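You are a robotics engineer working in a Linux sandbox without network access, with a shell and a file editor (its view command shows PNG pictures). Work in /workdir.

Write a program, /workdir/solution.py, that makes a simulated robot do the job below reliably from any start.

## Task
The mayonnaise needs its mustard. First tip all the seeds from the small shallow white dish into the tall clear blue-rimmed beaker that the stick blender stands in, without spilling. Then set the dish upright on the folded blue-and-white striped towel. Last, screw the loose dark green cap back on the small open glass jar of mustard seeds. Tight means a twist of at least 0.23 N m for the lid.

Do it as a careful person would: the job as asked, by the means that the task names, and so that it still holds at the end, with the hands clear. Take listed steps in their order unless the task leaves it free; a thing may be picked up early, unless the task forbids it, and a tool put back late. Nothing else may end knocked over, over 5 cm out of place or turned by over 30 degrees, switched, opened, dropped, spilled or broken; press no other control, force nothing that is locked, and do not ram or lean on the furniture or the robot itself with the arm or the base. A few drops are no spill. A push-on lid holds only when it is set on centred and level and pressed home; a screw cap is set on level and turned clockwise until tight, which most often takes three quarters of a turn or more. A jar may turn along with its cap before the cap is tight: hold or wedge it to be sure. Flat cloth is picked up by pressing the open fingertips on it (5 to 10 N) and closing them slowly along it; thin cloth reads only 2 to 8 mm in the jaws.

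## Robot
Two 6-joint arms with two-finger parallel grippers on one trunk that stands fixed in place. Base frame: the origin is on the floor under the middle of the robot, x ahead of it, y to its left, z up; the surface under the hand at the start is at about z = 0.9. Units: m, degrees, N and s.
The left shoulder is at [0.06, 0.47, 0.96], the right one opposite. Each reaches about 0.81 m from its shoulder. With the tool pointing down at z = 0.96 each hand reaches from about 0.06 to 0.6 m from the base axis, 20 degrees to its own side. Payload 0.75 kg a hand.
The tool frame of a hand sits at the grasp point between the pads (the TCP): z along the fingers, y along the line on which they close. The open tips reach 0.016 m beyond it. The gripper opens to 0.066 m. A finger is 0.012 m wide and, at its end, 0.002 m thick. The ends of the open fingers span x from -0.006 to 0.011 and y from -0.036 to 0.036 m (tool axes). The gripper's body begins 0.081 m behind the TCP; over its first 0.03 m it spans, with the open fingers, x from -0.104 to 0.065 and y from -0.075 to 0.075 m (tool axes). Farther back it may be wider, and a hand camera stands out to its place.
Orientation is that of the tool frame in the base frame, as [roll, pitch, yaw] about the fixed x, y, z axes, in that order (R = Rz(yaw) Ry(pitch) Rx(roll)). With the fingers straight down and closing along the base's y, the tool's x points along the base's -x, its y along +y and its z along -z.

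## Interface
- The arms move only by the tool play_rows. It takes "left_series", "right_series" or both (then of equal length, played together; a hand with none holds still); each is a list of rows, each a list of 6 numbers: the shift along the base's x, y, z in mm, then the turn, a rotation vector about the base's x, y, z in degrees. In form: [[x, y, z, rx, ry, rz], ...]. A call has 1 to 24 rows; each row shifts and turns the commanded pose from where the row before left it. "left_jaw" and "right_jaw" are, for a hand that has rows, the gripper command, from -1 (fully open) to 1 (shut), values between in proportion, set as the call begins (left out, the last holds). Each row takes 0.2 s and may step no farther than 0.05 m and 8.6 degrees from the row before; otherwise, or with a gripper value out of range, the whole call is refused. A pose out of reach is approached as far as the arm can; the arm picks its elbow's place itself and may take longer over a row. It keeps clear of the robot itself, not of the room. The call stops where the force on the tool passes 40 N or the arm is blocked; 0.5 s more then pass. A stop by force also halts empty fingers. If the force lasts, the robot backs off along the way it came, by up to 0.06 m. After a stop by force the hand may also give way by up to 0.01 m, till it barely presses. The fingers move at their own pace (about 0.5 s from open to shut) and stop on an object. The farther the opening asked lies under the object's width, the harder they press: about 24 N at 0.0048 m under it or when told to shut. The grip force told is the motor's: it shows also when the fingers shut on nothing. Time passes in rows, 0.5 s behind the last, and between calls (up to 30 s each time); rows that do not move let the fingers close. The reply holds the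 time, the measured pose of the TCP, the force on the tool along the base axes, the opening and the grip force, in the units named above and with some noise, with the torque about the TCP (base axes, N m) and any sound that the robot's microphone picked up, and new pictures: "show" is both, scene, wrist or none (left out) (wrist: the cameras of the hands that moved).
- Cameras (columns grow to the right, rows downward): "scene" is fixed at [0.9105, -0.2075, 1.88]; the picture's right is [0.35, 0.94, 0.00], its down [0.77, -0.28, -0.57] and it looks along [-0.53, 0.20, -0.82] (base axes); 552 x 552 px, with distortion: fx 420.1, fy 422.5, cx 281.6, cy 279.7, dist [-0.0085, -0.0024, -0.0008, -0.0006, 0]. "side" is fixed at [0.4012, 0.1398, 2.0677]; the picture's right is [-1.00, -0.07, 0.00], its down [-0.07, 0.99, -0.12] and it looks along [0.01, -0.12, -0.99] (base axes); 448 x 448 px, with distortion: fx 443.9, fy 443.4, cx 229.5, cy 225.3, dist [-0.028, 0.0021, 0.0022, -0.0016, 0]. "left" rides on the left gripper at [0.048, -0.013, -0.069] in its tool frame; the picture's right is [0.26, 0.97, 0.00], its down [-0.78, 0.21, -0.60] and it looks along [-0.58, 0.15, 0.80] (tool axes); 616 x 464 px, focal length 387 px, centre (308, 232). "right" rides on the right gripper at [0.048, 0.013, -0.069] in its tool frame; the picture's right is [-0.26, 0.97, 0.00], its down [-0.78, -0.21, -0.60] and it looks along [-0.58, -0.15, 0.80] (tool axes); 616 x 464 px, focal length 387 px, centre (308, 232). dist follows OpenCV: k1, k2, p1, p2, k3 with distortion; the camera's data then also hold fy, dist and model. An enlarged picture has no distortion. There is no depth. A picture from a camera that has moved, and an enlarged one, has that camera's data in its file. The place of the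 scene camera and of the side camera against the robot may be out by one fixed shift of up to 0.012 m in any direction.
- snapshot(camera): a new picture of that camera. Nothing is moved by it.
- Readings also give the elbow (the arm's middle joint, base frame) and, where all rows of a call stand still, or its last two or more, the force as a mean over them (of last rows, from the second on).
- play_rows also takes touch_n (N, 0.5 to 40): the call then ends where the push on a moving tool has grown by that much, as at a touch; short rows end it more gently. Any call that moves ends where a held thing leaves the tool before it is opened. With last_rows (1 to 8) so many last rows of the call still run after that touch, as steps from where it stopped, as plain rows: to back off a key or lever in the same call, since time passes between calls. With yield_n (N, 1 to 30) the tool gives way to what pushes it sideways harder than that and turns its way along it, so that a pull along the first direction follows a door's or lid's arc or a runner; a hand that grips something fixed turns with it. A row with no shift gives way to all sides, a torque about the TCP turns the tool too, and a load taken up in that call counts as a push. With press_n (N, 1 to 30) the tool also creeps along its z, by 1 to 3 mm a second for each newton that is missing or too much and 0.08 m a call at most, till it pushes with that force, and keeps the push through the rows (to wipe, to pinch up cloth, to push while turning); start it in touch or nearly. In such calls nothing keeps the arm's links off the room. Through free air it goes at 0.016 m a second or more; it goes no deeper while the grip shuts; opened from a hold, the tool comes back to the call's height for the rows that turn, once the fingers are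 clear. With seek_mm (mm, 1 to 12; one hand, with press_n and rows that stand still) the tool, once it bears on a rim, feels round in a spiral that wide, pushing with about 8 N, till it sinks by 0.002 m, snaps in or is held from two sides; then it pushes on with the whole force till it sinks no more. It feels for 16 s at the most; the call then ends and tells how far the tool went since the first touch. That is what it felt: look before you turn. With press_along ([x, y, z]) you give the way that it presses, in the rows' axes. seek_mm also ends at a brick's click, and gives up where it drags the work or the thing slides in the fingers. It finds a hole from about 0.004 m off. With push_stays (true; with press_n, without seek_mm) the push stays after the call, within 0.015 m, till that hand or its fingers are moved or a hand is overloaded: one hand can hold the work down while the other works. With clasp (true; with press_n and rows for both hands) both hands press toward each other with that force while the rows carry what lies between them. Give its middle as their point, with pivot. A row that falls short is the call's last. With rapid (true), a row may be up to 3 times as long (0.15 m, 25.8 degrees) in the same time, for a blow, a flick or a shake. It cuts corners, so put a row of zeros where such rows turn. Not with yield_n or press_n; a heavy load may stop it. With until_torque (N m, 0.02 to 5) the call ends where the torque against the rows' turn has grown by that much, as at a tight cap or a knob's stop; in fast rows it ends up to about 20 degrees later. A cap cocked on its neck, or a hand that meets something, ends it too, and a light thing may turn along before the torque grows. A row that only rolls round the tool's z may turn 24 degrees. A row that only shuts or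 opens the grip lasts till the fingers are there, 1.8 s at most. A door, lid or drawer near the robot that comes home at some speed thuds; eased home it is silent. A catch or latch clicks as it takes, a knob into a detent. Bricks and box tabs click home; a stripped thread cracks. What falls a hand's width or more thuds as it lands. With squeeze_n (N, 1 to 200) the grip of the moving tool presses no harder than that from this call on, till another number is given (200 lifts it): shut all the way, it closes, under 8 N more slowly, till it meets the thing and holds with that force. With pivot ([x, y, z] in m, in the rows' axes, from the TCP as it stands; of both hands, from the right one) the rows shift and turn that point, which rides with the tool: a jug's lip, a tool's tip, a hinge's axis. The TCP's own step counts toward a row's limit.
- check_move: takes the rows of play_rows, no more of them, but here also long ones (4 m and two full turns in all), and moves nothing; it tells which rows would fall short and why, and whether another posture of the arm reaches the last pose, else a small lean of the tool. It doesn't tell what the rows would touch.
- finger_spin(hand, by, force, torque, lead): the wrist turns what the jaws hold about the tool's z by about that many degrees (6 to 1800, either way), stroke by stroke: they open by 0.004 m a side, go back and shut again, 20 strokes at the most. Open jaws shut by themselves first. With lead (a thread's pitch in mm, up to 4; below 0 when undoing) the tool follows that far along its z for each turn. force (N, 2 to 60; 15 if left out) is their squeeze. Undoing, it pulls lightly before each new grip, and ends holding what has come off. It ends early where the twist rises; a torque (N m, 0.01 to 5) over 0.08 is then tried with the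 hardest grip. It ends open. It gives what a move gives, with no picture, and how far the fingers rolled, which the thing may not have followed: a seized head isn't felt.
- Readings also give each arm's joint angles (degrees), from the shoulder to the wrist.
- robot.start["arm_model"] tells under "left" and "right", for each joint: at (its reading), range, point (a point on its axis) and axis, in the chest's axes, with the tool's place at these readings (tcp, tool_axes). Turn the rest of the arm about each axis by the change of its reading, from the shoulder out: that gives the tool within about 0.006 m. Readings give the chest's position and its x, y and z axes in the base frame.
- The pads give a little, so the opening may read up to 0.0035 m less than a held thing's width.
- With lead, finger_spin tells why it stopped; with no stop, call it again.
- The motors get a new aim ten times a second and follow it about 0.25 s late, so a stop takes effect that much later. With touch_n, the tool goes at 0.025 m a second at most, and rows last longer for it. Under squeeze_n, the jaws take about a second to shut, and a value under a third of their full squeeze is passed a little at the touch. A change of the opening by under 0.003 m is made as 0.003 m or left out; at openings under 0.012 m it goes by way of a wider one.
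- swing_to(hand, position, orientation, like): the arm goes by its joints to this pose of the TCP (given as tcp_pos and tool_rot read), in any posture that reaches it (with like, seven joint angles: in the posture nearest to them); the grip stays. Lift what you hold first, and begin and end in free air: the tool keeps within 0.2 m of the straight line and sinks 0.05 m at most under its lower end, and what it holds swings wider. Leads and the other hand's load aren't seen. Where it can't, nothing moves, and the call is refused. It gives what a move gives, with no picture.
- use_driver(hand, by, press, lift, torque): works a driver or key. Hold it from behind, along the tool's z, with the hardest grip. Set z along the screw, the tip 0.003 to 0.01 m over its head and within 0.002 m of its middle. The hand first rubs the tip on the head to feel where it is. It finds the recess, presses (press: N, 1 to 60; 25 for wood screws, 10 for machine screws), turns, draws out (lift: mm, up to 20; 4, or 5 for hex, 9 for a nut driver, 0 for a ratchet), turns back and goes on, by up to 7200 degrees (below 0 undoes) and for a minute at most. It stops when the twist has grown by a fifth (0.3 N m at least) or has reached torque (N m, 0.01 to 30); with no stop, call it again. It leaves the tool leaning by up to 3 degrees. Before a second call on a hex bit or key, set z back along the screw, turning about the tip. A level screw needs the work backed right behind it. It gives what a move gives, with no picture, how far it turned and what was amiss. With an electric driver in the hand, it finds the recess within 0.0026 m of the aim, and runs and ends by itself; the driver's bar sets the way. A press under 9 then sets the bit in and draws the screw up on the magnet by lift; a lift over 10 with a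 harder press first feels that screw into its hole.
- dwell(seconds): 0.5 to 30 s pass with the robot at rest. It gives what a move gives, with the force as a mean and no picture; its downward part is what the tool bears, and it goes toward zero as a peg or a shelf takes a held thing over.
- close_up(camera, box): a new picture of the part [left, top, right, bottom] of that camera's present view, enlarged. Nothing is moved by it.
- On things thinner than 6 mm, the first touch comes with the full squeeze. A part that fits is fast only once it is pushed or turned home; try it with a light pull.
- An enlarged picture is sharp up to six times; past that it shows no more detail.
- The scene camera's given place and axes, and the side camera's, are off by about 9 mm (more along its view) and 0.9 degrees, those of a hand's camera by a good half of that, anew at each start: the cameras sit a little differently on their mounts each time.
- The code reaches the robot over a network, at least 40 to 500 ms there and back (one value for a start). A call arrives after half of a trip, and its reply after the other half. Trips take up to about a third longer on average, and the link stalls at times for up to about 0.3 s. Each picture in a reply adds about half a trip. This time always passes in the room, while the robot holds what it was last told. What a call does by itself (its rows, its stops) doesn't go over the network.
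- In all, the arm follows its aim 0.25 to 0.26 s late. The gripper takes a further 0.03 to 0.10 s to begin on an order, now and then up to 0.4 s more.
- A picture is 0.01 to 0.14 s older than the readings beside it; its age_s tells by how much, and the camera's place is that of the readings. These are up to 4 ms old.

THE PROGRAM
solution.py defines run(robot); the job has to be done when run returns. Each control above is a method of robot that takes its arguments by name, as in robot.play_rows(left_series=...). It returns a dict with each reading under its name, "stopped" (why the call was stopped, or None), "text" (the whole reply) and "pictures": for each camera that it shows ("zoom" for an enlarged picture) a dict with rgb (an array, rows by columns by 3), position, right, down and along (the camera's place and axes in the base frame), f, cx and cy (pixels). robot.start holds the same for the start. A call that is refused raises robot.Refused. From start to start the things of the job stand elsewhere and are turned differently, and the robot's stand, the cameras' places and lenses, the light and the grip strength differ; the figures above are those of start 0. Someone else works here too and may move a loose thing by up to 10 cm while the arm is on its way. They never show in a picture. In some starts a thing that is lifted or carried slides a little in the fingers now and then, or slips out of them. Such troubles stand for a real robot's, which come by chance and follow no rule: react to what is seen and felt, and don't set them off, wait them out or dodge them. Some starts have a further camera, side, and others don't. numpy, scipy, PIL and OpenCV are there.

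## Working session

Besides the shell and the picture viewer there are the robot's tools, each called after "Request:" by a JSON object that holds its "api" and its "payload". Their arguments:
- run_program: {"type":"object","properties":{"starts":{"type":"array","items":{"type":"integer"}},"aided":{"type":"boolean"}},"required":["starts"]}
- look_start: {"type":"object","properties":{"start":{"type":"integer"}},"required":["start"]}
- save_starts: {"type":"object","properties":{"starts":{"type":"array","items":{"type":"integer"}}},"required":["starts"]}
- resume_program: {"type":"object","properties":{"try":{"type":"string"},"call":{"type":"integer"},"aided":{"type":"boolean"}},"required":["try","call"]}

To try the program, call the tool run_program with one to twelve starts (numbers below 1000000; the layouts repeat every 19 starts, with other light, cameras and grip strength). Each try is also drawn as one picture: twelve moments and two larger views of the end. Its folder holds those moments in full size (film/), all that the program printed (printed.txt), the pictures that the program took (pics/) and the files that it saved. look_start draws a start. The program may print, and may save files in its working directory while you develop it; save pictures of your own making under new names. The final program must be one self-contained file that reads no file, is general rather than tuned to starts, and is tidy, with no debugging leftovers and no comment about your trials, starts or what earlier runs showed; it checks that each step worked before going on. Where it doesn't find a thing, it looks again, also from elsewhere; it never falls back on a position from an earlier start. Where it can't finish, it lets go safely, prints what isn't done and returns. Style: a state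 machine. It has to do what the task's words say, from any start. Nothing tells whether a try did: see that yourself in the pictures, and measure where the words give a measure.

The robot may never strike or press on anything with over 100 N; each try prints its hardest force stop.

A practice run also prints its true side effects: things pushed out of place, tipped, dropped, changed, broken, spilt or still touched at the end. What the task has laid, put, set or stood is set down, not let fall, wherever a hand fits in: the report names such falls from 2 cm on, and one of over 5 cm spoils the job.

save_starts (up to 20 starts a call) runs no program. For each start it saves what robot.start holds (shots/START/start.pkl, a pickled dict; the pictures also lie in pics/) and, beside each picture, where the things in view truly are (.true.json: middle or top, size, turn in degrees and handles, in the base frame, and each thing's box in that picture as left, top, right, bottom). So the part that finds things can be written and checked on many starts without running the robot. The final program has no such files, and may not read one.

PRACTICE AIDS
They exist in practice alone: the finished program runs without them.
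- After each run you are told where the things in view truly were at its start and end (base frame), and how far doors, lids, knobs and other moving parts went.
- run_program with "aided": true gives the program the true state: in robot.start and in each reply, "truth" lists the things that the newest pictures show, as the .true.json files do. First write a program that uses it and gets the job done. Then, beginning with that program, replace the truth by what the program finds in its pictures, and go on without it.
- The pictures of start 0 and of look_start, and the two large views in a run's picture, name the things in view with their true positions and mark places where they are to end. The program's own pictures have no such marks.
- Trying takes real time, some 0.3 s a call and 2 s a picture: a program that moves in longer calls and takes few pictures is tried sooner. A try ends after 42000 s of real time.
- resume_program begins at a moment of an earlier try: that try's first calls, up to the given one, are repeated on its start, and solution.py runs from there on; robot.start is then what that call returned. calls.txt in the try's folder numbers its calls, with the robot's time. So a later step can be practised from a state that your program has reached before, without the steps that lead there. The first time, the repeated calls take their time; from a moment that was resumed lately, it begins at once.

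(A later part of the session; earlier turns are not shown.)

```bash
cd /workdir; cat src/80_job.py
```

```text
# --------------------------------------------------------------------------------------
# The job, as a state machine. Each state is a method that returns the next state.
# --------------------------------------------------------------------------------------

State = enum.Enum("State", "SURVEY PINCH_DISH CARRY_DISH POUR SET_DISH CHECK_DISH HOLD_JAR SIGHT_NECK GRIP_CAP "
                           "SEAT_CAP SCREW_CAP TIGHTEN_CAP RELEASE_JAR PARK RECOVER GIVE_UP DONE")
FIRST_STATE, MOST_VISITS = State.SURVEY, 9
FULL_SQUEEZE, CAP_OPENING = 200, 0.054
HELD_WIDTH = {"dish": (0.0008, 0.014), "jar": (0.036, 0.048), "cap": (0.031, 0.043)}


class Job:
    def __init__(self, robot):
        self.link, self.world = Link(robot), World()
        self.arms = {hand: Arm(hand, self.link, self.world) for hand in HANDS}
        self.left, self.right = self.arms["left"], self.arms["right"]
        self.eyes = Eyes(self.link, self.world, self.arms)
        self.dish_arm = self.left
        self.dish_is_set = self.cap_is_on = self.cap_is_tight = False
        self.tilting = self.jar_home = self.stroke_start = self.neck_sighting = None
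        self.turned = 0.0

    def run(self):
        state, visits = FIRST_STATE, collections.Counter()
        while state is not State.DONE:
            visits[state] += 1
            if visits[state] > MOST_VISITS:
                state = State.GIVE_UP
            try:
                state = getattr(self, state.name.lower())()
            except Trouble as trouble:
                print(f"{state.name}: {trouble}")
                state = State.RECOVER

    # ---- Steps that several states share ----

    def room(self, arm, ignore=(), width=None, load=None):
        held = [] if arm.load is None else [arm.load.name]
        body = hand_balls(arm.hand, arm.width if width is None else width, load or arm.load)
        return Room(self.world, arm.hand, body, self.arms[OTHER[arm.hand]].balls(), [*ignore, *held])

    def go_to_rest(self, arm):
        if np.abs(arm.joints_read - arm.rest).max() > 10:
            arm.travel(self.room(arm), arm.rest, within=0.03)

    def search(self, name):
        """Look for the thing with all cameras, with the free arms in one place after another."""
        for arm, swing in ((self.left, -35), (self.left, -58), (self.left, -12), (self.left, 35),
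                           (self.right, 50), (self.right, 28)):
            if arm.load is None:
                arm.travel(self.room(arm), arm.rest + [swing, 12, -14, 0, 6, 0], within=0.03)
                found = self.eyes.glance(arm, name) or self.eyes.spot(name)
                if arm is self.right:
                    self.go_to_rest(arm)
                if found:
                    return
        raise Trouble(f"the {name} is nowhere to be seen")

    def inspect(self, arm, name):
        """Have a close look at the thing with the hand's camera."""
        if arm.width < 0.06:
            arm.set_jaws(FULL_OPENING)
        for distance in (0.2, 0.26, 0.17):
            room = self.room(arm)
            middle = self.world.place(name) + PATCHES[name][0] * UP
            q = lookout(room, self.world.mount[arm.hand], middle, arm.joints, distance)
            if q is not None:
                arm.travel(room, q, within=0.02)
                if self.eyes.glance(arm, name):
                    return
                if not self.eyes.spot(name):
                    self.search(name)
        raise Trouble(f"the {arm.hand} hand gets no good look at the {name}")

    def has_moved(self, arm, name):
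        before = self.world.place(name)
        if not self.eyes.glance(arm, name, 0.012):
            self.eyes.spot(name)
        return norm(self.world.place(name) - before) > 0.012

    def hover(self, arm, tool, heights, least=0.012):
        """Go to the lowest of these heights over the pose at which the hand is well clear."""
        room = self.room(arm)
        q = postures(arm.hand, pose(np.outer(heights, UP)) @ tool)[0]
        clear = np.isfinite(room.cost(q, least))
        if not clear.any():
            raise Trouble(f"the {arm.hand} hand has no room to come down")
        arm.travel(room, q[clear.argmax()])

    def check_load(self, arm):
        """Make sure that the hand still holds its load, and see how that sits now."""
        least, most = HELD_WIDTH[arm.load.name]
        if not least < arm.width < most:
            raise Trouble(f"the {arm.load.name} isn't in the {arm.hand} hand")
        self.eyes.load_seen(arm)

    @staticmethod
    def close_on(arm, name, frame):
        """Shut the fingers softly on the thing in that pose, then squeeze."""
        arm.set_jaws(0, squeeze_n=2)
        arm.set_jaws(0, squeeze_n=FULL_SQUEEZE)
        for _ in range(2):
            if arm.reading("grip_force") < 17:
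                arm.set_jaws(arm.width + 0.002)
                arm.set_jaws(0)
        least, most = HELD_WIDTH[name]
        if not least < arm.width < most:
            raise Trouble(f"the fingers have missed the {name}")
        arm.take(name, inverse(arm.tool) @ frame)

    def put_down(self, arm, place):
        """Stand the load level on the place below it, and let go."""
        name, in_hand, _ = arm.load
        held = arm.tool @ in_hand
        down = pose(place, turn_onto(held[:3, 2], UP) @ held[:3, :3]) @ inverse(in_hand)
        arm.move(shifted(down, 0.008 * UP), 0.012, within=0.003, tries=2)
        arm.move(down, 0.005, within=0.002, tries=1)
        arm.set_jaws(arm.width + 0.015, squeeze_n=FULL_SQUEEZE)
        arm.load = None
        self.world.set_moved(name, pose(place))

    # ---- Finding everything ----

    def survey(self):
        for arm in self.arms.values():
            if arm.hand not in self.world.mount:
                self.eyes.calibrate(arm)
        for name in [name for name in THINGS if not self.eyes.spot(name, cameras=2)]:
            self.search(name)
        for name in ("beaker", "cap", "jar"):
            self.inspect(self.left, name)
        return State.PINCH_DISH

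    # ---- The seeds and the dish ----

    def best_pinch(self, arm):
        """The grip and the posture for taking the dish; while it is full, one from which it can be poured."""
        room, options = self.room(arm, ["dish", "towel"], PINCH_OPENING), []
        for grip, dislike in RIM_GRIPS:
            loaded = self.room(arm, ["dish"], 0.005, Load("dish", inverse(grip)))
            pours = [(0, None)] if self.eyes.dish_is_empty else ways_to_pour(self.world, loaded, inverse(grip))
            pinches = ways_to_pinch(room, self.world.place("dish"), grip, arm.joints)
            options += [(dislike + a + b, grip, q, tilting, loaded) for a, q in pinches for b, tilting in pours]
        for _, grip, q, tilting, loaded in sorted(options, key=lambda option: option[0]):
            if tilting is None or level_carry(loaded, inverse(grip), q, tilting[0]) is not None:
                return grip, q
        raise Trouble(f"the {arm.hand} hand finds no way to take the dish")

    def pinch_dish(self):
        arm = self.dish_arm
        self.inspect(arm, "dish")
        grip, q = self.best_pinch(arm)
        facing = (tool_pose(arm.hand, q) @ inverse(grip))[:3, :3]

        def over_rim(height):
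            return pose(self.world.place("dish") + height * UP, facing) @ grip

        self.hover(arm, over_rim(0), [0.05, 0.07, 0.1, 0.13])
        if self.has_moved(arm, "dish"):
            return State.PINCH_DISH
        arm.set_jaws(PINCH_OPENING)
        arm.move(over_rim(0.024), 0.012, within=0.002)
        if self.has_moved(arm, "dish"):
            return State.RECOVER
        arm.move(over_rim(0), 0.008, within=0.0013)
        self.close_on(arm, "dish", arm.tool @ inverse(grip))
        self.check_load(arm)
        return State.SET_DISH if self.eyes.dish_is_empty else State.CARRY_DISH

    def carry_dish(self):
        arm = self.left
        arm.move(shifted(arm.tool, 0.03 * UP), 0.008, tries=0)
        self.check_load(arm)
        room = self.room(arm)
        for _, self.tilting in ways_to_pour(self.world, room, arm.load.frame):
            path = level_carry(room, arm.load.frame, arm.joints, self.tilting[0])
            if path is not None:
                break
        else:
            raise Trouble("there is no way to pour with this grip")
        arm.follow(path, 0.018)
        self.check_load(arm)
        return State.POUR

    def pour(self):
        arm = self.left
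        arm.follow(self.tilting[:13], 0.022)
        arm.settle(self.tilting[12], 0.004, tries=2)
        self.eyes.view("left")
        arm.follow(self.tilting[13:], 0.011, pause=4)
        self.eyes.view("left")
        self.eyes.dish_is_empty = True
        arm.follow(self.tilting[::-1], 0.03)
        return State.SET_DISH

    def set_dish(self):
        arm = self.dish_arm
        if (arm.tool @ arm.load.frame)[2, 3] < self.world.counter_z + 0.02:
            arm.move(shifted(arm.tool, 0.04 * UP), 0.01, tries=0)
        self.check_load(arm)
        self.eyes.spot("towel")
        towel, room = self.world.place("towel"), self.room(arm, ["towel"])
        inward = unit((SHOULDER[arm.hand] - towel) * [1, 1, 0])
        places = [towel + TOWEL_HEIGHT * UP + off * inward for off in np.linspace(0, 0.028, 5)]
        q, place = way_to_set_down(room, places, arm.load.frame, arm.joints)
        if q is None:
            q, place = way_to_set_down(room, self.places_between_arms(), arm.load.frame, arm.joints)
        if q is None:
            raise Trouble("there is no place for the dish")
        arm.travel(self.room(arm), q)
        self.check_load(arm)
        if self.has_moved(arm, "towel"):
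            return State.SET_DISH
        self.put_down(arm, place)
        arm.move(shifted(arm.tool, 0.045 * UP), 0.012, tries=0)
        if not self.world.support("dish", place):
            self.go_to_rest(arm)
            self.dish_arm = self.arms[OTHER[arm.hand]]
            return State.PINCH_DISH
        return State.CHECK_DISH

    def places_between_arms(self):
        """Free places where one hand can leave the dish for the other."""
        places = np.array([(x, y, self.world.counter_z) for x, y in PLAN[::10, ::10].reshape(-1, 2)])
        gaps = self.world.gaps_round("dish", places)
        reach = np.max([norm(places - SHOULDER[hand]) for hand in HANDS], axis=0)
        return [places[i] for i in ranked(np.where(gaps > 0.012, reach - 2 * np.minimum(gaps, 0.05), np.inf), 30)]

    def check_dish(self):
        self.inspect(self.dish_arm, "dish")
        self.go_to_rest(self.dish_arm)
        self.eyes.spot("towel")
        self.dish_is_set = norm((self.world.place("dish") - self.world.place("towel"))[:2]) < 0.04
        return State.HOLD_JAR if self.dish_is_set else State.PINCH_DISH

    # ---- The jar and its cap ----

    def best_hold(self):
        """The nearest place to the jar's own where the right hand can hold it for the left, and how."""
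        home, options = self.world.place("jar"), []
        holding = self.room(self.right, ["jar"], FULL_OPENING)
        for distance in np.arange(0, 0.22, 0.015):
            for place in home + distance * heading(ALL_ROUND[::2] if distance else ALL_ROUND[:1]):
                gaps = self.world.gaps_round("jar", np.linspace(home, place, 9))
                if gaps.min() >= min(gaps[0], 0.012):
                    options += [(cost + self.capping_cost(place, q[-1]) + 25 * distance + (distance > 0),
                                 place, side, q[0]) for cost, side, q in ways_to_hold_jar(holding, home, place)]
            best = min(options, key=lambda option: option[0], default=[np.inf])
            if best[0] < 25 * distance + 3.5:
                break
        if not np.isfinite(best[0]):
            raise Trouble("the jar can't be held where both hands reach it")
        return best[1:]

    def capping_cost(self, place, holding):
        """How hard the left hand's work would be with the jar held there by the right arm in that posture."""
        body, jar = hand_balls("left", CAP_OPENING), Load("jar", inverse(tool_pose("right", holding)) @ pose(place))
        over_jar, over_cap = (Room(self.world, "left", body, arm_balls("right", holding, hand_balls("right", 0.043, load)),
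                                   ["jar", "cap"]) for load in (None, jar))
        cost, _ = way_to_screw(over_jar, pose(place + 0.008 * heading(azimuth_of(place - SHOULDER["left"]))))
        if np.isfinite(cost) and not self.cap_is_on:
            cost += way_to_reach_cap(over_cap, self.world.frames["cap"], self.left.rest, 0.04)[0]
        return cost

    def hold_jar(self):
        arm = self.right
        self.go_to_rest(self.left)
        self.inspect(arm, "jar")
        place, side, q = self.best_hold()
        shift = place - self.world.place("jar")
        arm.travel(self.room(arm), q - 4 * np.eye(6)[1])
        if self.has_moved(arm, "jar"):
            return State.HOLD_JAR
        arm.move(before_jar(self.world.place("jar"), side), 0.012, within=0.003)
        if self.has_moved(arm, "jar"):
            return State.HOLD_JAR
        self.jar_home = self.world.place("jar")
        arm.move(jar_grip(self.jar_home + 0.006 * UP, side), 0.012, tries=0)
        arm.move(jar_grip(self.jar_home, side), 0.006, within=0.0015)
        self.close_on(arm, "jar", pose(self.jar_home))
        if shift.any():
            self.shift_jar(shift)
        return State.SIGHT_NECK

    def shift_jar(self, shift):
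        arm, start = self.right, self.right.tool
        arm.move(shifted(start, 0.007 * UP), 0.005, within=0.003)
        arm.move(shifted(start, 0.007 * UP + shift), 0.01, within=0.003)
        arm.move(shifted(start, shift), 0.005, within=0.0015, tries=2)
        self.world.set_moved("jar", pose((arm.tool @ arm.load.frame)[:3, 3]))

    def sight_neck(self):
        """Look at the held jar from three sides, in the posture in which the cap will be set on."""
        arm = self.left
        self.world.set_moved("jar", self.world.frames["jar"])
        self.eyes.spot("jar")
        _, self.stroke_start = way_to_screw(self.room(arm, ["jar"], CAP_OPENING), self.world.frames["jar"])
        if self.stroke_start is None:
            raise Trouble("the left hand has no room over the jar")
        arm.set_jaws(FULL_OPENING)
        self.hover(arm, cap_grip(self.world.frames["jar"], self.stroke_start), [CAP_HOVER], 0.006)
        fits = []
        for roll in (0, STROKE / 2, STROKE / 2):
            arm.follow([arm.joints + roll * ROLL], 0.04)
            fits.append(fitted(self.eyes.view(arm.hand), SHAPES["jar"], self.world.frames["jar"], 0.008, 0.2))
        places = np.array([fit.place for fit in fits if fit.match > 0.5 and fit.shown > 0.3])
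        if len(places) < 2 or np.sort(norm((places - np.median(places, axis=0))[:, :2]))[1] > 0.0015:
            raise Trouble("the jar's neck doesn't show clearly")
        self.neck_sighting = arm.joints_read, apply(inverse(arm.tool), np.median(places, axis=0))
        return State.GRIP_CAP

    def sighted_jar(self):
        """The held jar's pose by the left arm's own measure, so that the errors of its joints cancel."""
        joints_read, in_tool = self.neck_sighting
        return pose(apply(tool_pose("left", joints_read + self.world.joint_errors("left")), in_tool))

    def grip_cap(self):
        arm = self.left
        self.inspect(arm, "cap")
        _, side = way_to_reach_cap(self.room(arm, ["cap"], CAP_OPENING), self.world.frames["cap"], arm.joints, 0.04)
        if side is None:
            raise Trouble("the left hand finds no way to take the cap")

        def over_cap(height):
            return shifted(cap_grip(self.world.frames["cap"], side, 0.0015), height * UP)

        self.hover(arm, over_cap(0), [0.035, 0.06, 0.1])
        if self.has_moved(arm, "cap"):
            return State.GRIP_CAP
        arm.set_jaws(CAP_OPENING)
        arm.move(over_cap(0.02), 0.012, within=0.002)
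        if self.has_moved(arm, "cap"):
            return State.RECOVER
        arm.move(over_cap(0), 0.008, within=0.0015)
        self.close_on(arm, "cap", self.world.frames["cap"])
        arm.move(shifted(arm.tool, 0.03 * UP), 0.012, tries=0)
        self.check_load(arm)
        return State.SEAT_CAP

    def seat_cap(self):
        arm, jar = self.left, self.sighted_jar()

        def with_cap_at(height):
            held = arm.tool @ arm.load.frame
            return pose(apply(jar, height * UP), turn_onto(held[:3, 2], UP) @ held[:3, :3]) @ inverse(arm.load.frame)

        self.hover(arm, cap_grip(jar, self.stroke_start), CAP_HOVER + np.array([0.002, 0.008, 0.014]), 0.005)
        self.check_load(arm)
        arm.move(with_cap_at(0.1035), 0.005, within=0.001)
        arm.move(with_cap_at(CAP_SET_ON - 0.002), 0.003, tries=0)
        self.check_load(arm)
        return State.SCREW_CAP

    def cap_on_jar(self):
        """The pose of the cap as it sits on the jar, seen from the left hand; None if it doesn't show there."""
        fit = fitted(self.eyes.view("left"), SHAPES["cap"], self.sighted_jar() @ pose(CAP_SET_ON * UP), 0.01, 8.0)
        return fit.frame if fit.match > 0.6 and fit.shown > 0.3 else None

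    def screw_cap(self):
        arm = self.left
        arm.set_jaws(CAP_OPENING)
        arm.load = None
        start = postures(arm.hand, cap_grip(self.sighted_jar() @ pose(CAP_SET_ON * UP), self.stroke_start))[0]
        arm.follow([arm.joints + (start - arm.joints) * ROLL], 0.04)
        cap = self.cap_on_jar()
        if cap is None:
            raise Trouble("the cap isn't on the jar")
        middle = apply(cap, SHAPES["cap"].height / 2 * UP)
        arm.move(cap_grip(pose(middle - SHAPES["cap"].height / 2 * UP), self.stroke_start), 0.005, within=0.0012, tries=3)
        self.close_on(arm, "cap", cap)
        before = arm.joints
        end = joints_near(arm.hand, before, shifted(arm.tool, -(0.001 + THREAD_PITCH * STROKE / 360) * UP))
        stopped = arm.follow([end + STROKE * ROLL], 0.02, until_torque=0.15)
        self.turned += (arm.joints - before) @ ROLL
        return State.TIGHTEN_CAP if stopped else State.SCREW_CAP

    def tighten_cap(self):
        return State.DONE

    def recover(self):
        for arm in self.arms.values():
            if arm.load is not None and arm.width < 0.0015:
                name, last = arm.load.name, arm.tool @ arm.load.frame
                arm.load = None
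                self.world.set_moved(name, pose([*last[:2, 3], self.world.counter_z]))
            if arm.load is None and arm.tool[2, 3] < self.world.counter_z + 0.08:
                arm.set_jaws(max(arm.width, PINCH_OPENING))
                arm.move(shifted(arm.tool, 0.05 * UP), 0.012, tries=0)
        if not self.dish_is_set:
            return State.PINCH_DISH if self.dish_arm.load is None else State.GIVE_UP
        if self.right.load is None:
            return State.HOLD_JAR
        return State.GRIP_CAP if self.left.load is None else State.GIVE_UP

    def give_up(self):
        return State.DONE


def run(robot):
    Job(robot).run()
```

```bash
cd /workdir; cat src/10_geometry.py src/15_kinematics.py src/20_view.py src/30_outline.py
```

```text
import collections
import enum
import itertools

import cv2
import numpy as np
from scipy.ndimage import gaussian_filter1d
from scipy.optimize import least_squares
from scipy.spatial.transform import Rotation

# --------------------------------------------------------------------------------------
# Geometry. A pose is a 4 x 4 matrix; lengths are in metres and angles in degrees.
# --------------------------------------------------------------------------------------

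X, Y, UP = np.eye(3)
COUNTER_Z = 0.9


def norm(v):
    return np.linalg.norm(v, axis=-1)


def unit(v):
    v = np.asarray(v, float)
    return v / np.maximum(norm(v), 1e-12)[..., None]


def heading(azimuth):
    a = np.radians(azimuth)
    return np.stack([np.cos(a), np.sin(a), np.zeros_like(a)], -1)


def azimuth_of(v):
    return np.degrees(np.arctan2(v[1], v[0]))


def wrapped(angle):
    return (angle + 180.0) % 360.0 - 180.0


def turn(vector):
    return cv2.Rodrigues(np.radians(np.asarray(vector, float)))[0]


def turn_vector(rot):
    return Rotation.from_matrix(rot).as_rotvec(degrees=True)


def angle_between(a, b):
    return np.degrees(np.arctan2(norm(np.cross(a, b)), np.dot(a, b)))


def turn_onto(a, b):
    """The shortest rotation that takes direction a to direction b."""
    return turn(unit(np.cross(a, b)) * angle_between(a, b))


def pose(place=(0, 0, 0), rot=np.eye(3)):
    result = np.zeros(np.broadcast_shapes(np.shape(place)[:-1], np.shape(rot)[:-2]) + (4, 4))
    result[..., :3, :3], result[..., :3, 3], result[..., 3, 3] = rot, place, 1
    return result


def inverse(frame):
    return pose(-frame[:3, :3].T @ frame[:3, 3], frame[:3, :3].T)


def apply(frame, points):
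    return np.asarray(points) @ frame[:3, :3].T + frame[:3, 3]


def shifted(frame, shift):
    return pose(shift) @ frame


def turned_about(frame, point, rot):
    return pose(point - rot @ point, rot) @ frame


def nudged(frame, change):
    """The pose shifted by change[:3] and turned on the spot by change[3:]."""
    return pose(frame[:3, 3] + change[:3], turn(change[3:]) @ frame[:3, :3])


def change_between(a, b):
    return np.r_[b[:3, 3] - a[:3, 3], turn_vector(b[:3, :3] @ a[:3, :3].T)]


def straight(a, b, step=0.03, step_angle=7.0):
    """Poses on the straight way from a (left out) to b."""
    change = change_between(a, b)
    count = int(np.ceil(max(norm(change[:3]) / step, norm(change[3:]) / step_angle, 1)))
    return [nudged(a, change * k / count) for k in range(1, count + 1)]


def ring(radius, height, count=48):
    return radius * heading(np.arange(count) * 360.0 / count) + height * UP


# --------------------------------------------------------------------------------------
# Kinematics. Joints: waist, shoulder, elbow, forearm roll, wrist pitch, tool roll.
# --------------------------------------------------------------------------------------

HANDS = ("left", "right")
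OTHER = {"left": "right", "right": "left"}
SHOULDER = {"left": np.array([0.06, 0.47, 0.96]), "right": np.array([0.06, -0.47, 0.96])}
JOINT_SENSE = {"left": np.array([-1, 1, 1, -1, 1, -1]), "right": np.ones(6)}
UPPER_ARM, FOREARM, WRIST_TO_TCP = np.array([0.05955, 0.0, 0.3]), 0.3, 0.1998
TOOL_AT_REST = np.array([[0.0, 0, 1], [0, 1, 0], [-1, 0, 0]])
# The joints' ranges, less a reserve. With a straighter elbow the joints' friction alone would read as a force stop.
JOINT_LOW = np.array([-120.0, -70, 51, -166, -98, -166])
JOINT_HIGH = np.array([120.0, 67, 160, 166, 121, 166])
ROLL = np.eye(6)[5]
FULL_OPENING, FINGERTIP = 0.066, np.array([0.004, 0.0, 0.015])


def about(axis, angle):
    """Rotation matrices about the x, y or z axis (0, 1, 2), one for each angle."""
    angle = np.radians(angle)
    i, j = (axis + 1) % 3, (axis + 2) % 3
    rot = np.zeros(np.shape(angle) + (3, 3))
    rot[..., axis, axis] = 1
    rot[..., i, i] = rot[..., j, j] = np.cos(angle)
    rot[..., j, i], rot[..., i, j] = np.sin(angle), -np.sin(angle)
    return rot


def elbow_place(hand, q):
    return SHOULDER[hand] + about(2, q[..., 0]) @ about(1, q[..., 1]) @ UPPER_ARM


def tool_pose(hand, q):
    forearm = about(2, q[..., 0]) @ about(1, q[..., 1] + q[..., 2] - 90)
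    tool = forearm @ about(0, q[..., 3]) @ about(1, q[..., 4]) @ about(0, q[..., 5])
    place = elbow_place(hand, q) + FOREARM * forearm[..., 0] + WRIST_TO_TCP * tool[..., 0]
    return pose(place, tool @ TOOL_AT_REST)


def tool_slopes(hand, q):
    """How the tool's pose changes with each joint, per degree."""
    here = tool_pose(hand, q)
    return np.column_stack([change_between(here, there) for there in tool_pose(hand, q + 0.1 * np.eye(6))]) * 10


def pointing(azimuth, dip, roll=0.0):
    """Tool axes with the fingers toward that azimuth, so far below level, rolled about themselves."""
    return about(2, azimuth) @ about(1, dip) @ about(0, roll) @ TOOL_AT_REST


def postures(hand, tool):
    """Both postures that reach each tool pose, along a new first axis; NaN where out of reach."""
    wrist = tool[..., :3, 3] - WRIST_TO_TCP * tool[..., :3, 2] - SHOULDER[hand]
    span, upper = norm(wrist), norm(UPPER_ARM)
    span = np.where(span < upper + FOREARM, span, np.nan)
    crook = np.arctan2(UPPER_ARM[0], UPPER_ARM[2])
    waist = np.degrees(np.arctan2(wrist[..., 1], wrist[..., 0]))
    shoulder = np.degrees(np.arctan2(norm(wrist[..., :2]), wrist[..., 2]) - crook
                          - np.arccos(np.clip((upper ** 2 + span ** 2 - FOREARM ** 2) / (2 * upper * span), -1, 1)))
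    elbow = np.degrees(np.arccos(np.clip((span ** 2 - upper ** 2 - FOREARM ** 2) / (2 * upper * FOREARM), -1, 1))
                       + crook)
    m = about(1, 90 - shoulder - elbow) @ about(2, -waist) @ tool[..., :3, :3] @ TOOL_AT_REST.T
    return np.array([np.stack([waist, shoulder, elbow,
                               np.degrees(np.arctan2(s * m[..., 1, 0], -s * m[..., 2, 0])),
                               s * np.degrees(np.arccos(np.clip(m[..., 0, 0], -1, 1))),
                               np.degrees(np.arctan2(s * m[..., 0, 1], s * m[..., 0, 2]))], -1) for s in (1, -1)])


def in_range(q, grace=0.0):
    return np.all((q >= JOINT_LOW - grace) & (q <= JOINT_HIGH + grace), axis=-1)


def strain(q):
    """How awkward a posture is: 0 at ease, about 1 close to a stop or a singularity, infinite beyond."""
    spare = (np.minimum(q - JOINT_LOW, JOINT_HIGH - q) / [12, 12, 7, 12, 12, 12]).min(-1)
    cost = np.clip(1 - spare, 0, 1) ** 2 + 2 * np.clip(1 - np.abs(q[..., 4]) / 22, 0, 1) ** 2
    return np.where(in_range(q), cost, np.inf)


def joint_path(hand, q, tools):
    """Postures through these tool poses, on from q without a jump; None if the arm can't follow."""
    path = []
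    for pair in postures(hand, np.array(tools)).swapaxes(0, 1):
        jumps = np.abs(pair - q).max(1)
        if not jumps.min() < 40:
            return None
        q = pair[jumps.argmin()]
        path.append(q)
    return np.array(path) if in_range(np.array(path), grace=4.0).all() else None


def joint_line(a, b, step=3.0):
    count = int(np.ceil(np.abs((b - a) / [1, 1, 1, 2, 2, 2]).max() / step)) + 1
    return np.linspace(a, b, count + 1)[1:]


# --------------------------------------------------------------------------------------
# Pictures
# --------------------------------------------------------------------------------------


def blurred(image, sigma):
    return cv2.GaussianBlur(image, (0, 0), sigma)


def sampled(image, pixels):
    pixels = np.asarray(pixels, np.float32)
    flat = pixels.reshape(-1, pixels.shape[-2], 2)
    values = cv2.remap(image, flat, None, cv2.INTER_LINEAR, borderMode=cv2.BORDER_REPLICATE)
    return values.reshape(pixels.shape[:-1] + image.shape[2:])


class View:
    """A picture with its camera and its colour channels, balanced on the white counter."""

    def __init__(self, picture, camera=None):
        self.camera = camera
        self.joints_read = None
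        axes = np.column_stack([picture["right"], picture["down"], picture["along"]])
        self.given = pose(picture["position"], Rotation.from_matrix(axes).as_matrix())
        self.frame = self.given
        self.focal = np.array([picture["f"], picture.get("fy", picture["f"])], float)
        self.centre = np.array([picture["cx"], picture["cy"]], float) - 0.5
        self.dist = picture.get("dist")
        rgb = np.asarray(picture["rgb"], np.float32)
        self.size = np.array(rgb.shape[1::-1])
        few = rgb[::4, ::4].reshape(-1, 3)
        pale = few[few.min(1) >= 0.7 * np.percentile(few.min(1), 95)]
        unclipped = pale[pale.max(1) < 250]
        cast = np.median(unclipped if len(unclipped) > 200 else pale, axis=0) + 1
        self.colour = rgb / cast * cast.mean() / max(float(np.median(pale)), 120.0)
        self.grey = self.colour.mean(2)
        red, green, blue = cv2.split(self.colour)
        self.teal = (0.6 * green + 0.4 * blue - red) - 1.2 * np.abs(green - blue)
        self.amber = np.minimum(red - blue, 3 * np.minimum(red - green, green - blue))
        self.blue = blue - np.maximum(red, green)
        self.free = np.pad(np.ones(self.size[::-1] - 6, np.float32), 3)

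    def project(self, points):
        local = apply(inverse(self.frame), points)
        xy = local[..., :2] / np.maximum(local[..., 2:], 0.005)
        return (xy + self._bend(xy)) * self.focal + self.centre

    def rays(self, pixels):
        xy = (np.asarray(pixels, float) - self.centre) / self.focal
        xy = xy - self._bend(xy - self._bend(xy))
        return unit(np.concatenate([xy, np.ones_like(xy[..., :1])], -1) @ self.frame[:3, :3].T)

    def at_height(self, pixels, z):
        rays = self.rays(pixels)
        return self.frame[:3, 3] + rays * (z - self.frame[2, 3]) / np.minimum(rays[..., 2:], -1e-3)

    def scale_at(self, point):
        """Pixels to the metre at that point."""
        return self.focal[0] / max((point - self.frame[:3, 3]) @ self.frame[:3, 2], 0.02)

    def hide(self, polygon, margin=5):
        """Leave a part of the picture out of all fits."""
        corners = np.clip(np.round(polygon), -1e4, 1e4).astype(np.int32).reshape(-1, 2)
        cv2.fillPoly(self.free, [corners], 0.0)
        cv2.polylines(self.free, [corners], True, 0.0, 2 * margin)

    def hide_balls(self, body):
        for ball in body[apply(inverse(self.frame), body[:, :3])[:, 2] > 0.04]:
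            radius = ball[3] * self.scale_at(ball[:3])
            self.hide(self.project(ball[:3]) + ring(radius, 0, 12)[:, :2])

    def _bend(self, xy):
        if self.dist is None:
            return 0.0
        k1, k2, p1, p2, k3 = self.dist
        x, y = np.clip(xy[..., 0], -1.2, 1.2), np.clip(xy[..., 1], -1.2, 1.2)
        r2 = x * x + y * y
        radial = r2 * (k1 + r2 * (k2 + r2 * k3))
        return np.stack([x * radial + 2 * p1 * x * y + p2 * (r2 + 2 * x * x),
                         y * radial + 2 * p2 * x * y + p1 * (r2 + 2 * y * y)], -1)


def across(image, pixels, normals, offsets):
    """The image along each normal, averaged a little along the edge."""
    places = pixels[:, None] + offsets[:, None] * normals[:, None]
    along = normals[:, None, ::-1] * [1, -1]
    return np.mean([sampled(image, places + k * along) for k in (-1.5, 0, 1.5)], axis=0)


def peaks(response, offsets):
    """Where each row of the response is highest, finer than its steps, and how high it is."""
    rows = np.arange(len(response))
    best = response[:, 1:-1].argmax(1) + 1
    before, top, after = (response[rows, best + k] for k in (-1, 0, 1))
    fine = 0.5 * (before - after) / np.minimum(before - 2 * top + after, -1e-9)
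    return offsets[best] + np.clip(fine, -1, 1) * (offsets[1] - offsets[0]), top


# --------------------------------------------------------------------------------------
# Outline fitting: the pose of a round thing of known size from one picture
# --------------------------------------------------------------------------------------


class Edge(enum.IntEnum):
    OUTER = 0       # the outermost edge of any colour
    TEAL = 1        # dark green inside
    AMBER = 2       # mustard-coloured inside
    BRIGHTER = 3    # brighter outside than inside
    DARKER = 4      # darker outside than inside
    BLUE_LINE = 5   # a thin blue line


class Shape:
    """A solid of revolution: convex parts as (profile, edge), lines as (radius, height, edge, arc)."""

    def __init__(self, radius, height, parts=(), lines=()):
        self.radius, self.height, self.lines = radius, height, lines
        self.parts = [(np.vstack([ring(r, z, 72) for r, z in profile]), edge) for profile, edge in parts]

    def body(self, frame, count=24):
        return apply(frame, np.vstack([ring(self.radius, z, count) for z in (0, self.height)]))

    def outline(self, view, frame):
        """Points of the outline in the thing's own frame, their normals in the picture, their edges."""
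        spacing = self.radius / 14 * view.scale_at(frame[:3, 3])
        hulls, pieces = [], []
        for cloud, _ in self.parts:
            pixels = view.project(apply(frame, cloud)).astype(np.float32)
            order = cv2.convexHull(pixels, returnPoints=False).ravel()
            order = np.r_[order, order[0]]
            hulls.append((cloud[order], pixels[order]))
        for (corners, pixels), (_, edge) in zip(hulls, self.parts):
            steps = np.diff(pixels, axis=0)
            lengths = np.r_[0, np.cumsum(norm(steps))]
            at = np.linspace(0, lengths[-1], int(np.clip(lengths[-1] / spacing, 30, 200)), endpoint=False)
            points = np.column_stack([np.interp(at, lengths, c) for c in corners.T])
            normals = unit(steps[np.searchsorted(lengths[:-1], at, "right") - 1])[:, ::-1] * [1, -1]
            others = [hull for _, hull in hulls if hull is not pixels]
            bare = [all(cv2.pointPolygonTest(hull, tuple(p), False) < 0 for hull in others)
                    for p in view.project(apply(frame, points))]
            pieces.append((points[bare], normals[bare], edge))
        eye = apply(inverse(frame), view.frame[:3, 3])
        for radius, height, edge, arc in self.lines:
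            points = ring(radius, height, 80)
            pixels = view.project(apply(frame, points))
            normals = unit(np.roll(pixels, -1, 0) - np.roll(pixels, 1, 0))[:, ::-1] * [1, -1]
            normals *= np.sign(np.sum(normals * (pixels - pixels.mean(0))))
            facing = points[:, :2] @ eye[:2] / radius - radius > 0.1 * norm(eye)
            shown = {"all": np.full(80, True), "top": np.full(80, eye[2] > height), "near": facing,
                     "near top": facing & (eye[2] > height)}[arc]
            pieces.append((points[shown], normals[shown], edge))
        return (np.vstack([p for p, _, _ in pieces]), np.vstack([n for _, n, _ in pieces]),
                np.concatenate([np.full(len(p), edge) for p, _, edge in pieces]))


def edge_channel(view, edge):
    """The channel that grows outward across this kind of edge, and a slope that counts as clear."""
    if edge == Edge.TEAL:
        return view.colour[..., 0] - np.maximum(view.teal, 0), 0.025
    if edge == Edge.AMBER:
        return -np.maximum(view.amber, 0), 0.015
    if edge == Edge.BRIGHTER:
        return view.grey, 0.008
    return -view.grey, 0.006


def edge_field(view, edge, sigma):
    """Two layers whose mix, by an outline's normal, tells how well the edge shows at each pixel."""
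    def slopes(image):
        image = 1.3 * (blurred(image, sigma) - blurred(image, 4 * sigma))
        return cv2.Sobel(image, -1, 1, 0) * sigma / 8, cv2.Sobel(image, -1, 0, 1) * sigma / 8

    if edge == Edge.BLUE_LINE:
        line = np.tanh((blurred(view.blue, sigma) - blurred(view.blue, 6 * sigma)) / 0.04)
        return line, 0 * line
    if edge == Edge.OUTER:
        gx, gy = slopes(view.colour)
        power = (gx * gx + gy * gy).mean(2) + 0.008 ** 2
        return (gx * gx - gy * gy).mean(2) / power, (2 * gx * gy).mean(2) / power
    channel, clear = edge_channel(view, edge)
    gx, gy = slopes(channel)
    power = np.hypot(gx, gy) + clear
    return gx / power, gy / power


def edge_mix(edge, normal):
    if edge == Edge.BLUE_LINE:
        return 1.0, 0.0
    if edge == Edge.OUTER:
        return normal[0] ** 2 - normal[1] ** 2, 2 * normal[0] * normal[1]
    return normal


def edge_response(view, edge, pixels, normals, offsets, millimetre):
    """How clearly the edge shows at each offset along each normal; 1 is just clear."""
    def smooth(values, sigma):
        return gaussian_filter1d(values, sigma / (offsets[1] - offsets[0]), axis=1, mode="nearest")

    if edge == Edge.BLUE_LINE:
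        blue = across(view.blue, pixels, normals, offsets)
        return (smooth(blue, max(1.0 * millimetre, 0.7)) - smooth(blue, max(3 * millimetre, 2))) / 0.012
    sigma = max(0.6, (0.4 if edge == Edge.BRIGHTER else 0.15) * millimetre)
    channel, clear = (view.colour, 0.008) if edge == Edge.OUTER else edge_channel(view, edge)
    slope = np.gradient(smooth(across(channel, pixels, normals, offsets), sigma), offsets, axis=1)
    slope *= max(sigma, 1.0) / clear
    if edge != Edge.OUTER:
        return slope
    strength = np.sqrt((slope ** 2).mean(2))
    first, last = (np.array([1.2 + 1.5 * sigma, 3.5 + 3 * sigma]) / (offsets[1] - offsets[0])).astype(int)
    padded = np.pad(strength, ((0, 0), (0, last)), mode="edge")
    beyond = np.max([padded[:, k:k + len(offsets)] for k in range(first, last + 1)], axis=0)
    return strength / (0.7 + 0.6 * beyond)


class Fit:
    """A fitted pose with the share of the outline that is in view and the share of that which matches."""

    def __init__(self, frame, match, shown, information):
        self.frame, self.match, self.shown, self.information = frame, match, shown, information
        self.place, self.axis = frame[:3, 3], frame[:3, 2]


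def refined(view, shape, frame, prior, stiffness, reaches=(3.0, 2.0, 1.2, 0.7, 0.7)):
    """Pull the outline onto the edges nearby; reaches are in millimetres at the thing."""
    millimetre = view.scale_at(apply(frame, shape.height * 0.7 * UP)) / 1000
    probes = np.diag([1e-4] * 3 + [0.05] * 3)
    for reach in reaches:
        reach = max(reach * millimetre, 1.5 * reach + 0.5)
        offsets = np.arange(-2 * reach - 3, 2 * reach + 8, 0.5)
        points, normals, edges = shape.outline(view, frame)
        pixels = view.project(apply(frame, points))
        found, strength = np.zeros((2, len(points)))
        for edge in np.unique(edges):
            these = edges == edge
            response = edge_response(view, edge, pixels[these], normals[these], offsets, millimetre)
            crest = (response >= np.roll(response, 1, 1)) & (response >= np.roll(response, -1, 1))
            merit = crest * np.sqrt(np.maximum(response, 0)) * np.exp(-0.5 * (offsets / reach) ** 2)
            beside = np.abs(offsets - offsets[merit.argmax(1), None]) < 0.6
            found[these], strength[these] = peaks(response * beside, offsets)
        targets = pixels + normals * found[:, None]
        free = sampled(view.free, pixels) > 0.5
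        trust = free * np.clip(strength - 0.5, 0, 1)

        def misses(trial):
            return np.sum((view.project(apply(trial, points)) - targets) * normals, axis=1)

        for _ in range(3):
            miss = misses(frame)
            slopes = np.column_stack([(misses(nudged(frame, p)) - miss) / p.sum() for p in probes])
            weights = trust / (1 + (miss / (0.5 * reach)) ** 2) ** 2 / max(1.5, 0.6 * millimetre) ** 2
            information = slopes.T @ (slopes * weights[:, None])
            pull = slopes.T @ (weights * miss) + stiffness @ change_between(prior, frame)
            frame = nudged(frame, -np.linalg.solve(information + stiffness, pull))
    close = np.abs(misses(frame)) < max(0.9, shape.radius * 22 * millimetre)
    return Fit(frame, np.sum(trust * close) / max(free.sum(), 1), free.mean(), information)


def fitted(view, shape, guess, doubt=0.02, lean=4.0):
    """The best pose of the shape within about doubt (m) and lean (degrees) of the guess."""
    eye = view.frame[:3, 3]
    middle = apply(guess, shape.height * 0.7 * UP)
    scale = view.scale_at(middle)
    stride = max(1, int(round(scale * shape.radius / 30)))
    reach = int(np.clip(doubt * scale / stride, 4, 60))
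    pad = 2 * reach + 1
    fields = {}
    for edge in np.unique(shape.outline(view, guess)[2]):
        layers = edge_field(view, edge, max(1.0, 0.0003 * scale))
        fields[edge] = [np.pad(blurred(f * view.free, stride)[::stride, ::stride], pad) for f in layers]
    sight = unit(middle - eye)
    sideways = unit(np.cross(sight, guess[:3, 2] + 1e-3 * X))
    depths = max(1, round(min(doubt / norm(middle - eye), 0.25) / 0.05))
    leans = 5.0 * np.arange(-int(lean / 4), int(lean / 4) + 1)
    candidates = []
    for depth, nod, roll in itertools.product(range(-depths, depths + 1), leans, leans):
        trial = turned_about(guess, middle, turn(nod * sideways + roll * sight))
        trial = shifted(trial, (middle - eye) * (1.05 ** depth - 1))
        points, normals, edges = shape.outline(view, trial)
        cells = np.round(view.project(apply(trial, points)) / stride).astype(int) + pad - reach
        score = np.zeros((pad, pad), np.float32)
        for (u, v), normal, edge in zip(cells.tolist(), normals.tolist(), edges.tolist()):
            for layer, weight in zip(fields.get(edge, ()), edge_mix(edge, normal)):
                if 0 <= u <= layer.shape[1] - pad and 0 <= v <= layer.shape[0] - pad:
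                    score += weight * layer[v:v + pad, u:u + pad]
        shift = (np.array(np.unravel_index(score.argmax(), score.shape))[::-1] - reach) * stride
        aside = (view.rays(view.project(middle) + shift) - sight) * norm(middle - eye) * 1.05 ** depth
        candidates.append((score.max() / len(points), shifted(trial, aside)))
    candidates.sort(key=lambda c: -c[0])
    stiffness = np.diag(np.array([doubt] * 3 + [lean] * 3) ** -2.0)
    fits = [refined(view, shape, trial, guess, stiffness) for _, trial in candidates[:4]]
    return max(fits, key=lambda fit: fit.match * np.sqrt(fit.shown))


def fitted_in_hand(view, shape, taken, pinch, rocking):
    """The best pose of a held shape. Since it was taken it can only have slid and swung between the fingers."""
    axes, lever = pinch[:3, :3].T, taken[:3, 3] - pinch[:3, 3]
    slides = np.hstack([axes, 0 * axes]) * np.c_[[0.002, 0.001, 0.002]]
    swings = np.hstack([np.radians(np.cross(axes, lever)), axes]) * np.c_[[rocking, 4.0, rocking]]
    sinking = np.r_[-0.005 * unit(taken[:3, 2] - axes[1] * (axes[1] @ taken[:3, 2])), 0, 0, 0]
    ways = np.vstack([slides, swings, sinking])
    stiffness = 4 * np.linalg.inv(ways.T @ ways)
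    fits = [refined(view, shape, nudged(taken, sunk * sinking + swung * swings[1]), taken, stiffness)
            for sunk, swung in ((0, 0), (1, 0), (2, 0), (1, -2.5), (1, 2.5))]

    def merit(fit):
        change = change_between(taken, fit.frame)
        return fit.match - 0.001 * change @ stiffness @ change

    return max(fits, key=merit)


SHAPES = {
    "cap": Shape(0.0195, 0.018, [([(0.01936, 0.0), (0.0186, 0.0165), (0.0176, 0.018)], Edge.TEAL)],
                 [(0.018, 0.0168, Edge.DARKER, "near top")]),
    "dish": Shape(0.0425, 0.03, [([(0.0236, 0.0), (0.0327, 0.008), (0.0392, 0.017), (0.0425, 0.0275),
                                   (0.0415, 0.0294)], Edge.OUTER)],
                  [(0.0398, 0.0296, Edge.BRIGHTER, "top")]),
    "jar": Shape(0.0215, 0.1, [([(0.0197, 0.0), (0.0216, 0.003), (0.0214, 0.073), (0.0194, 0.078)], Edge.OUTER),
                               ([(0.0175, 0.08), (0.0171, 0.0985), (0.0163, 0.0998)], Edge.OUTER)],
                 [(0.0211, 0.0039, Edge.AMBER, "near")]),
    "beaker": Shape(0.053, 0.154, lines=[(0.0519, 0.153, Edge.BLUE_LINE, "all")]),
}
```

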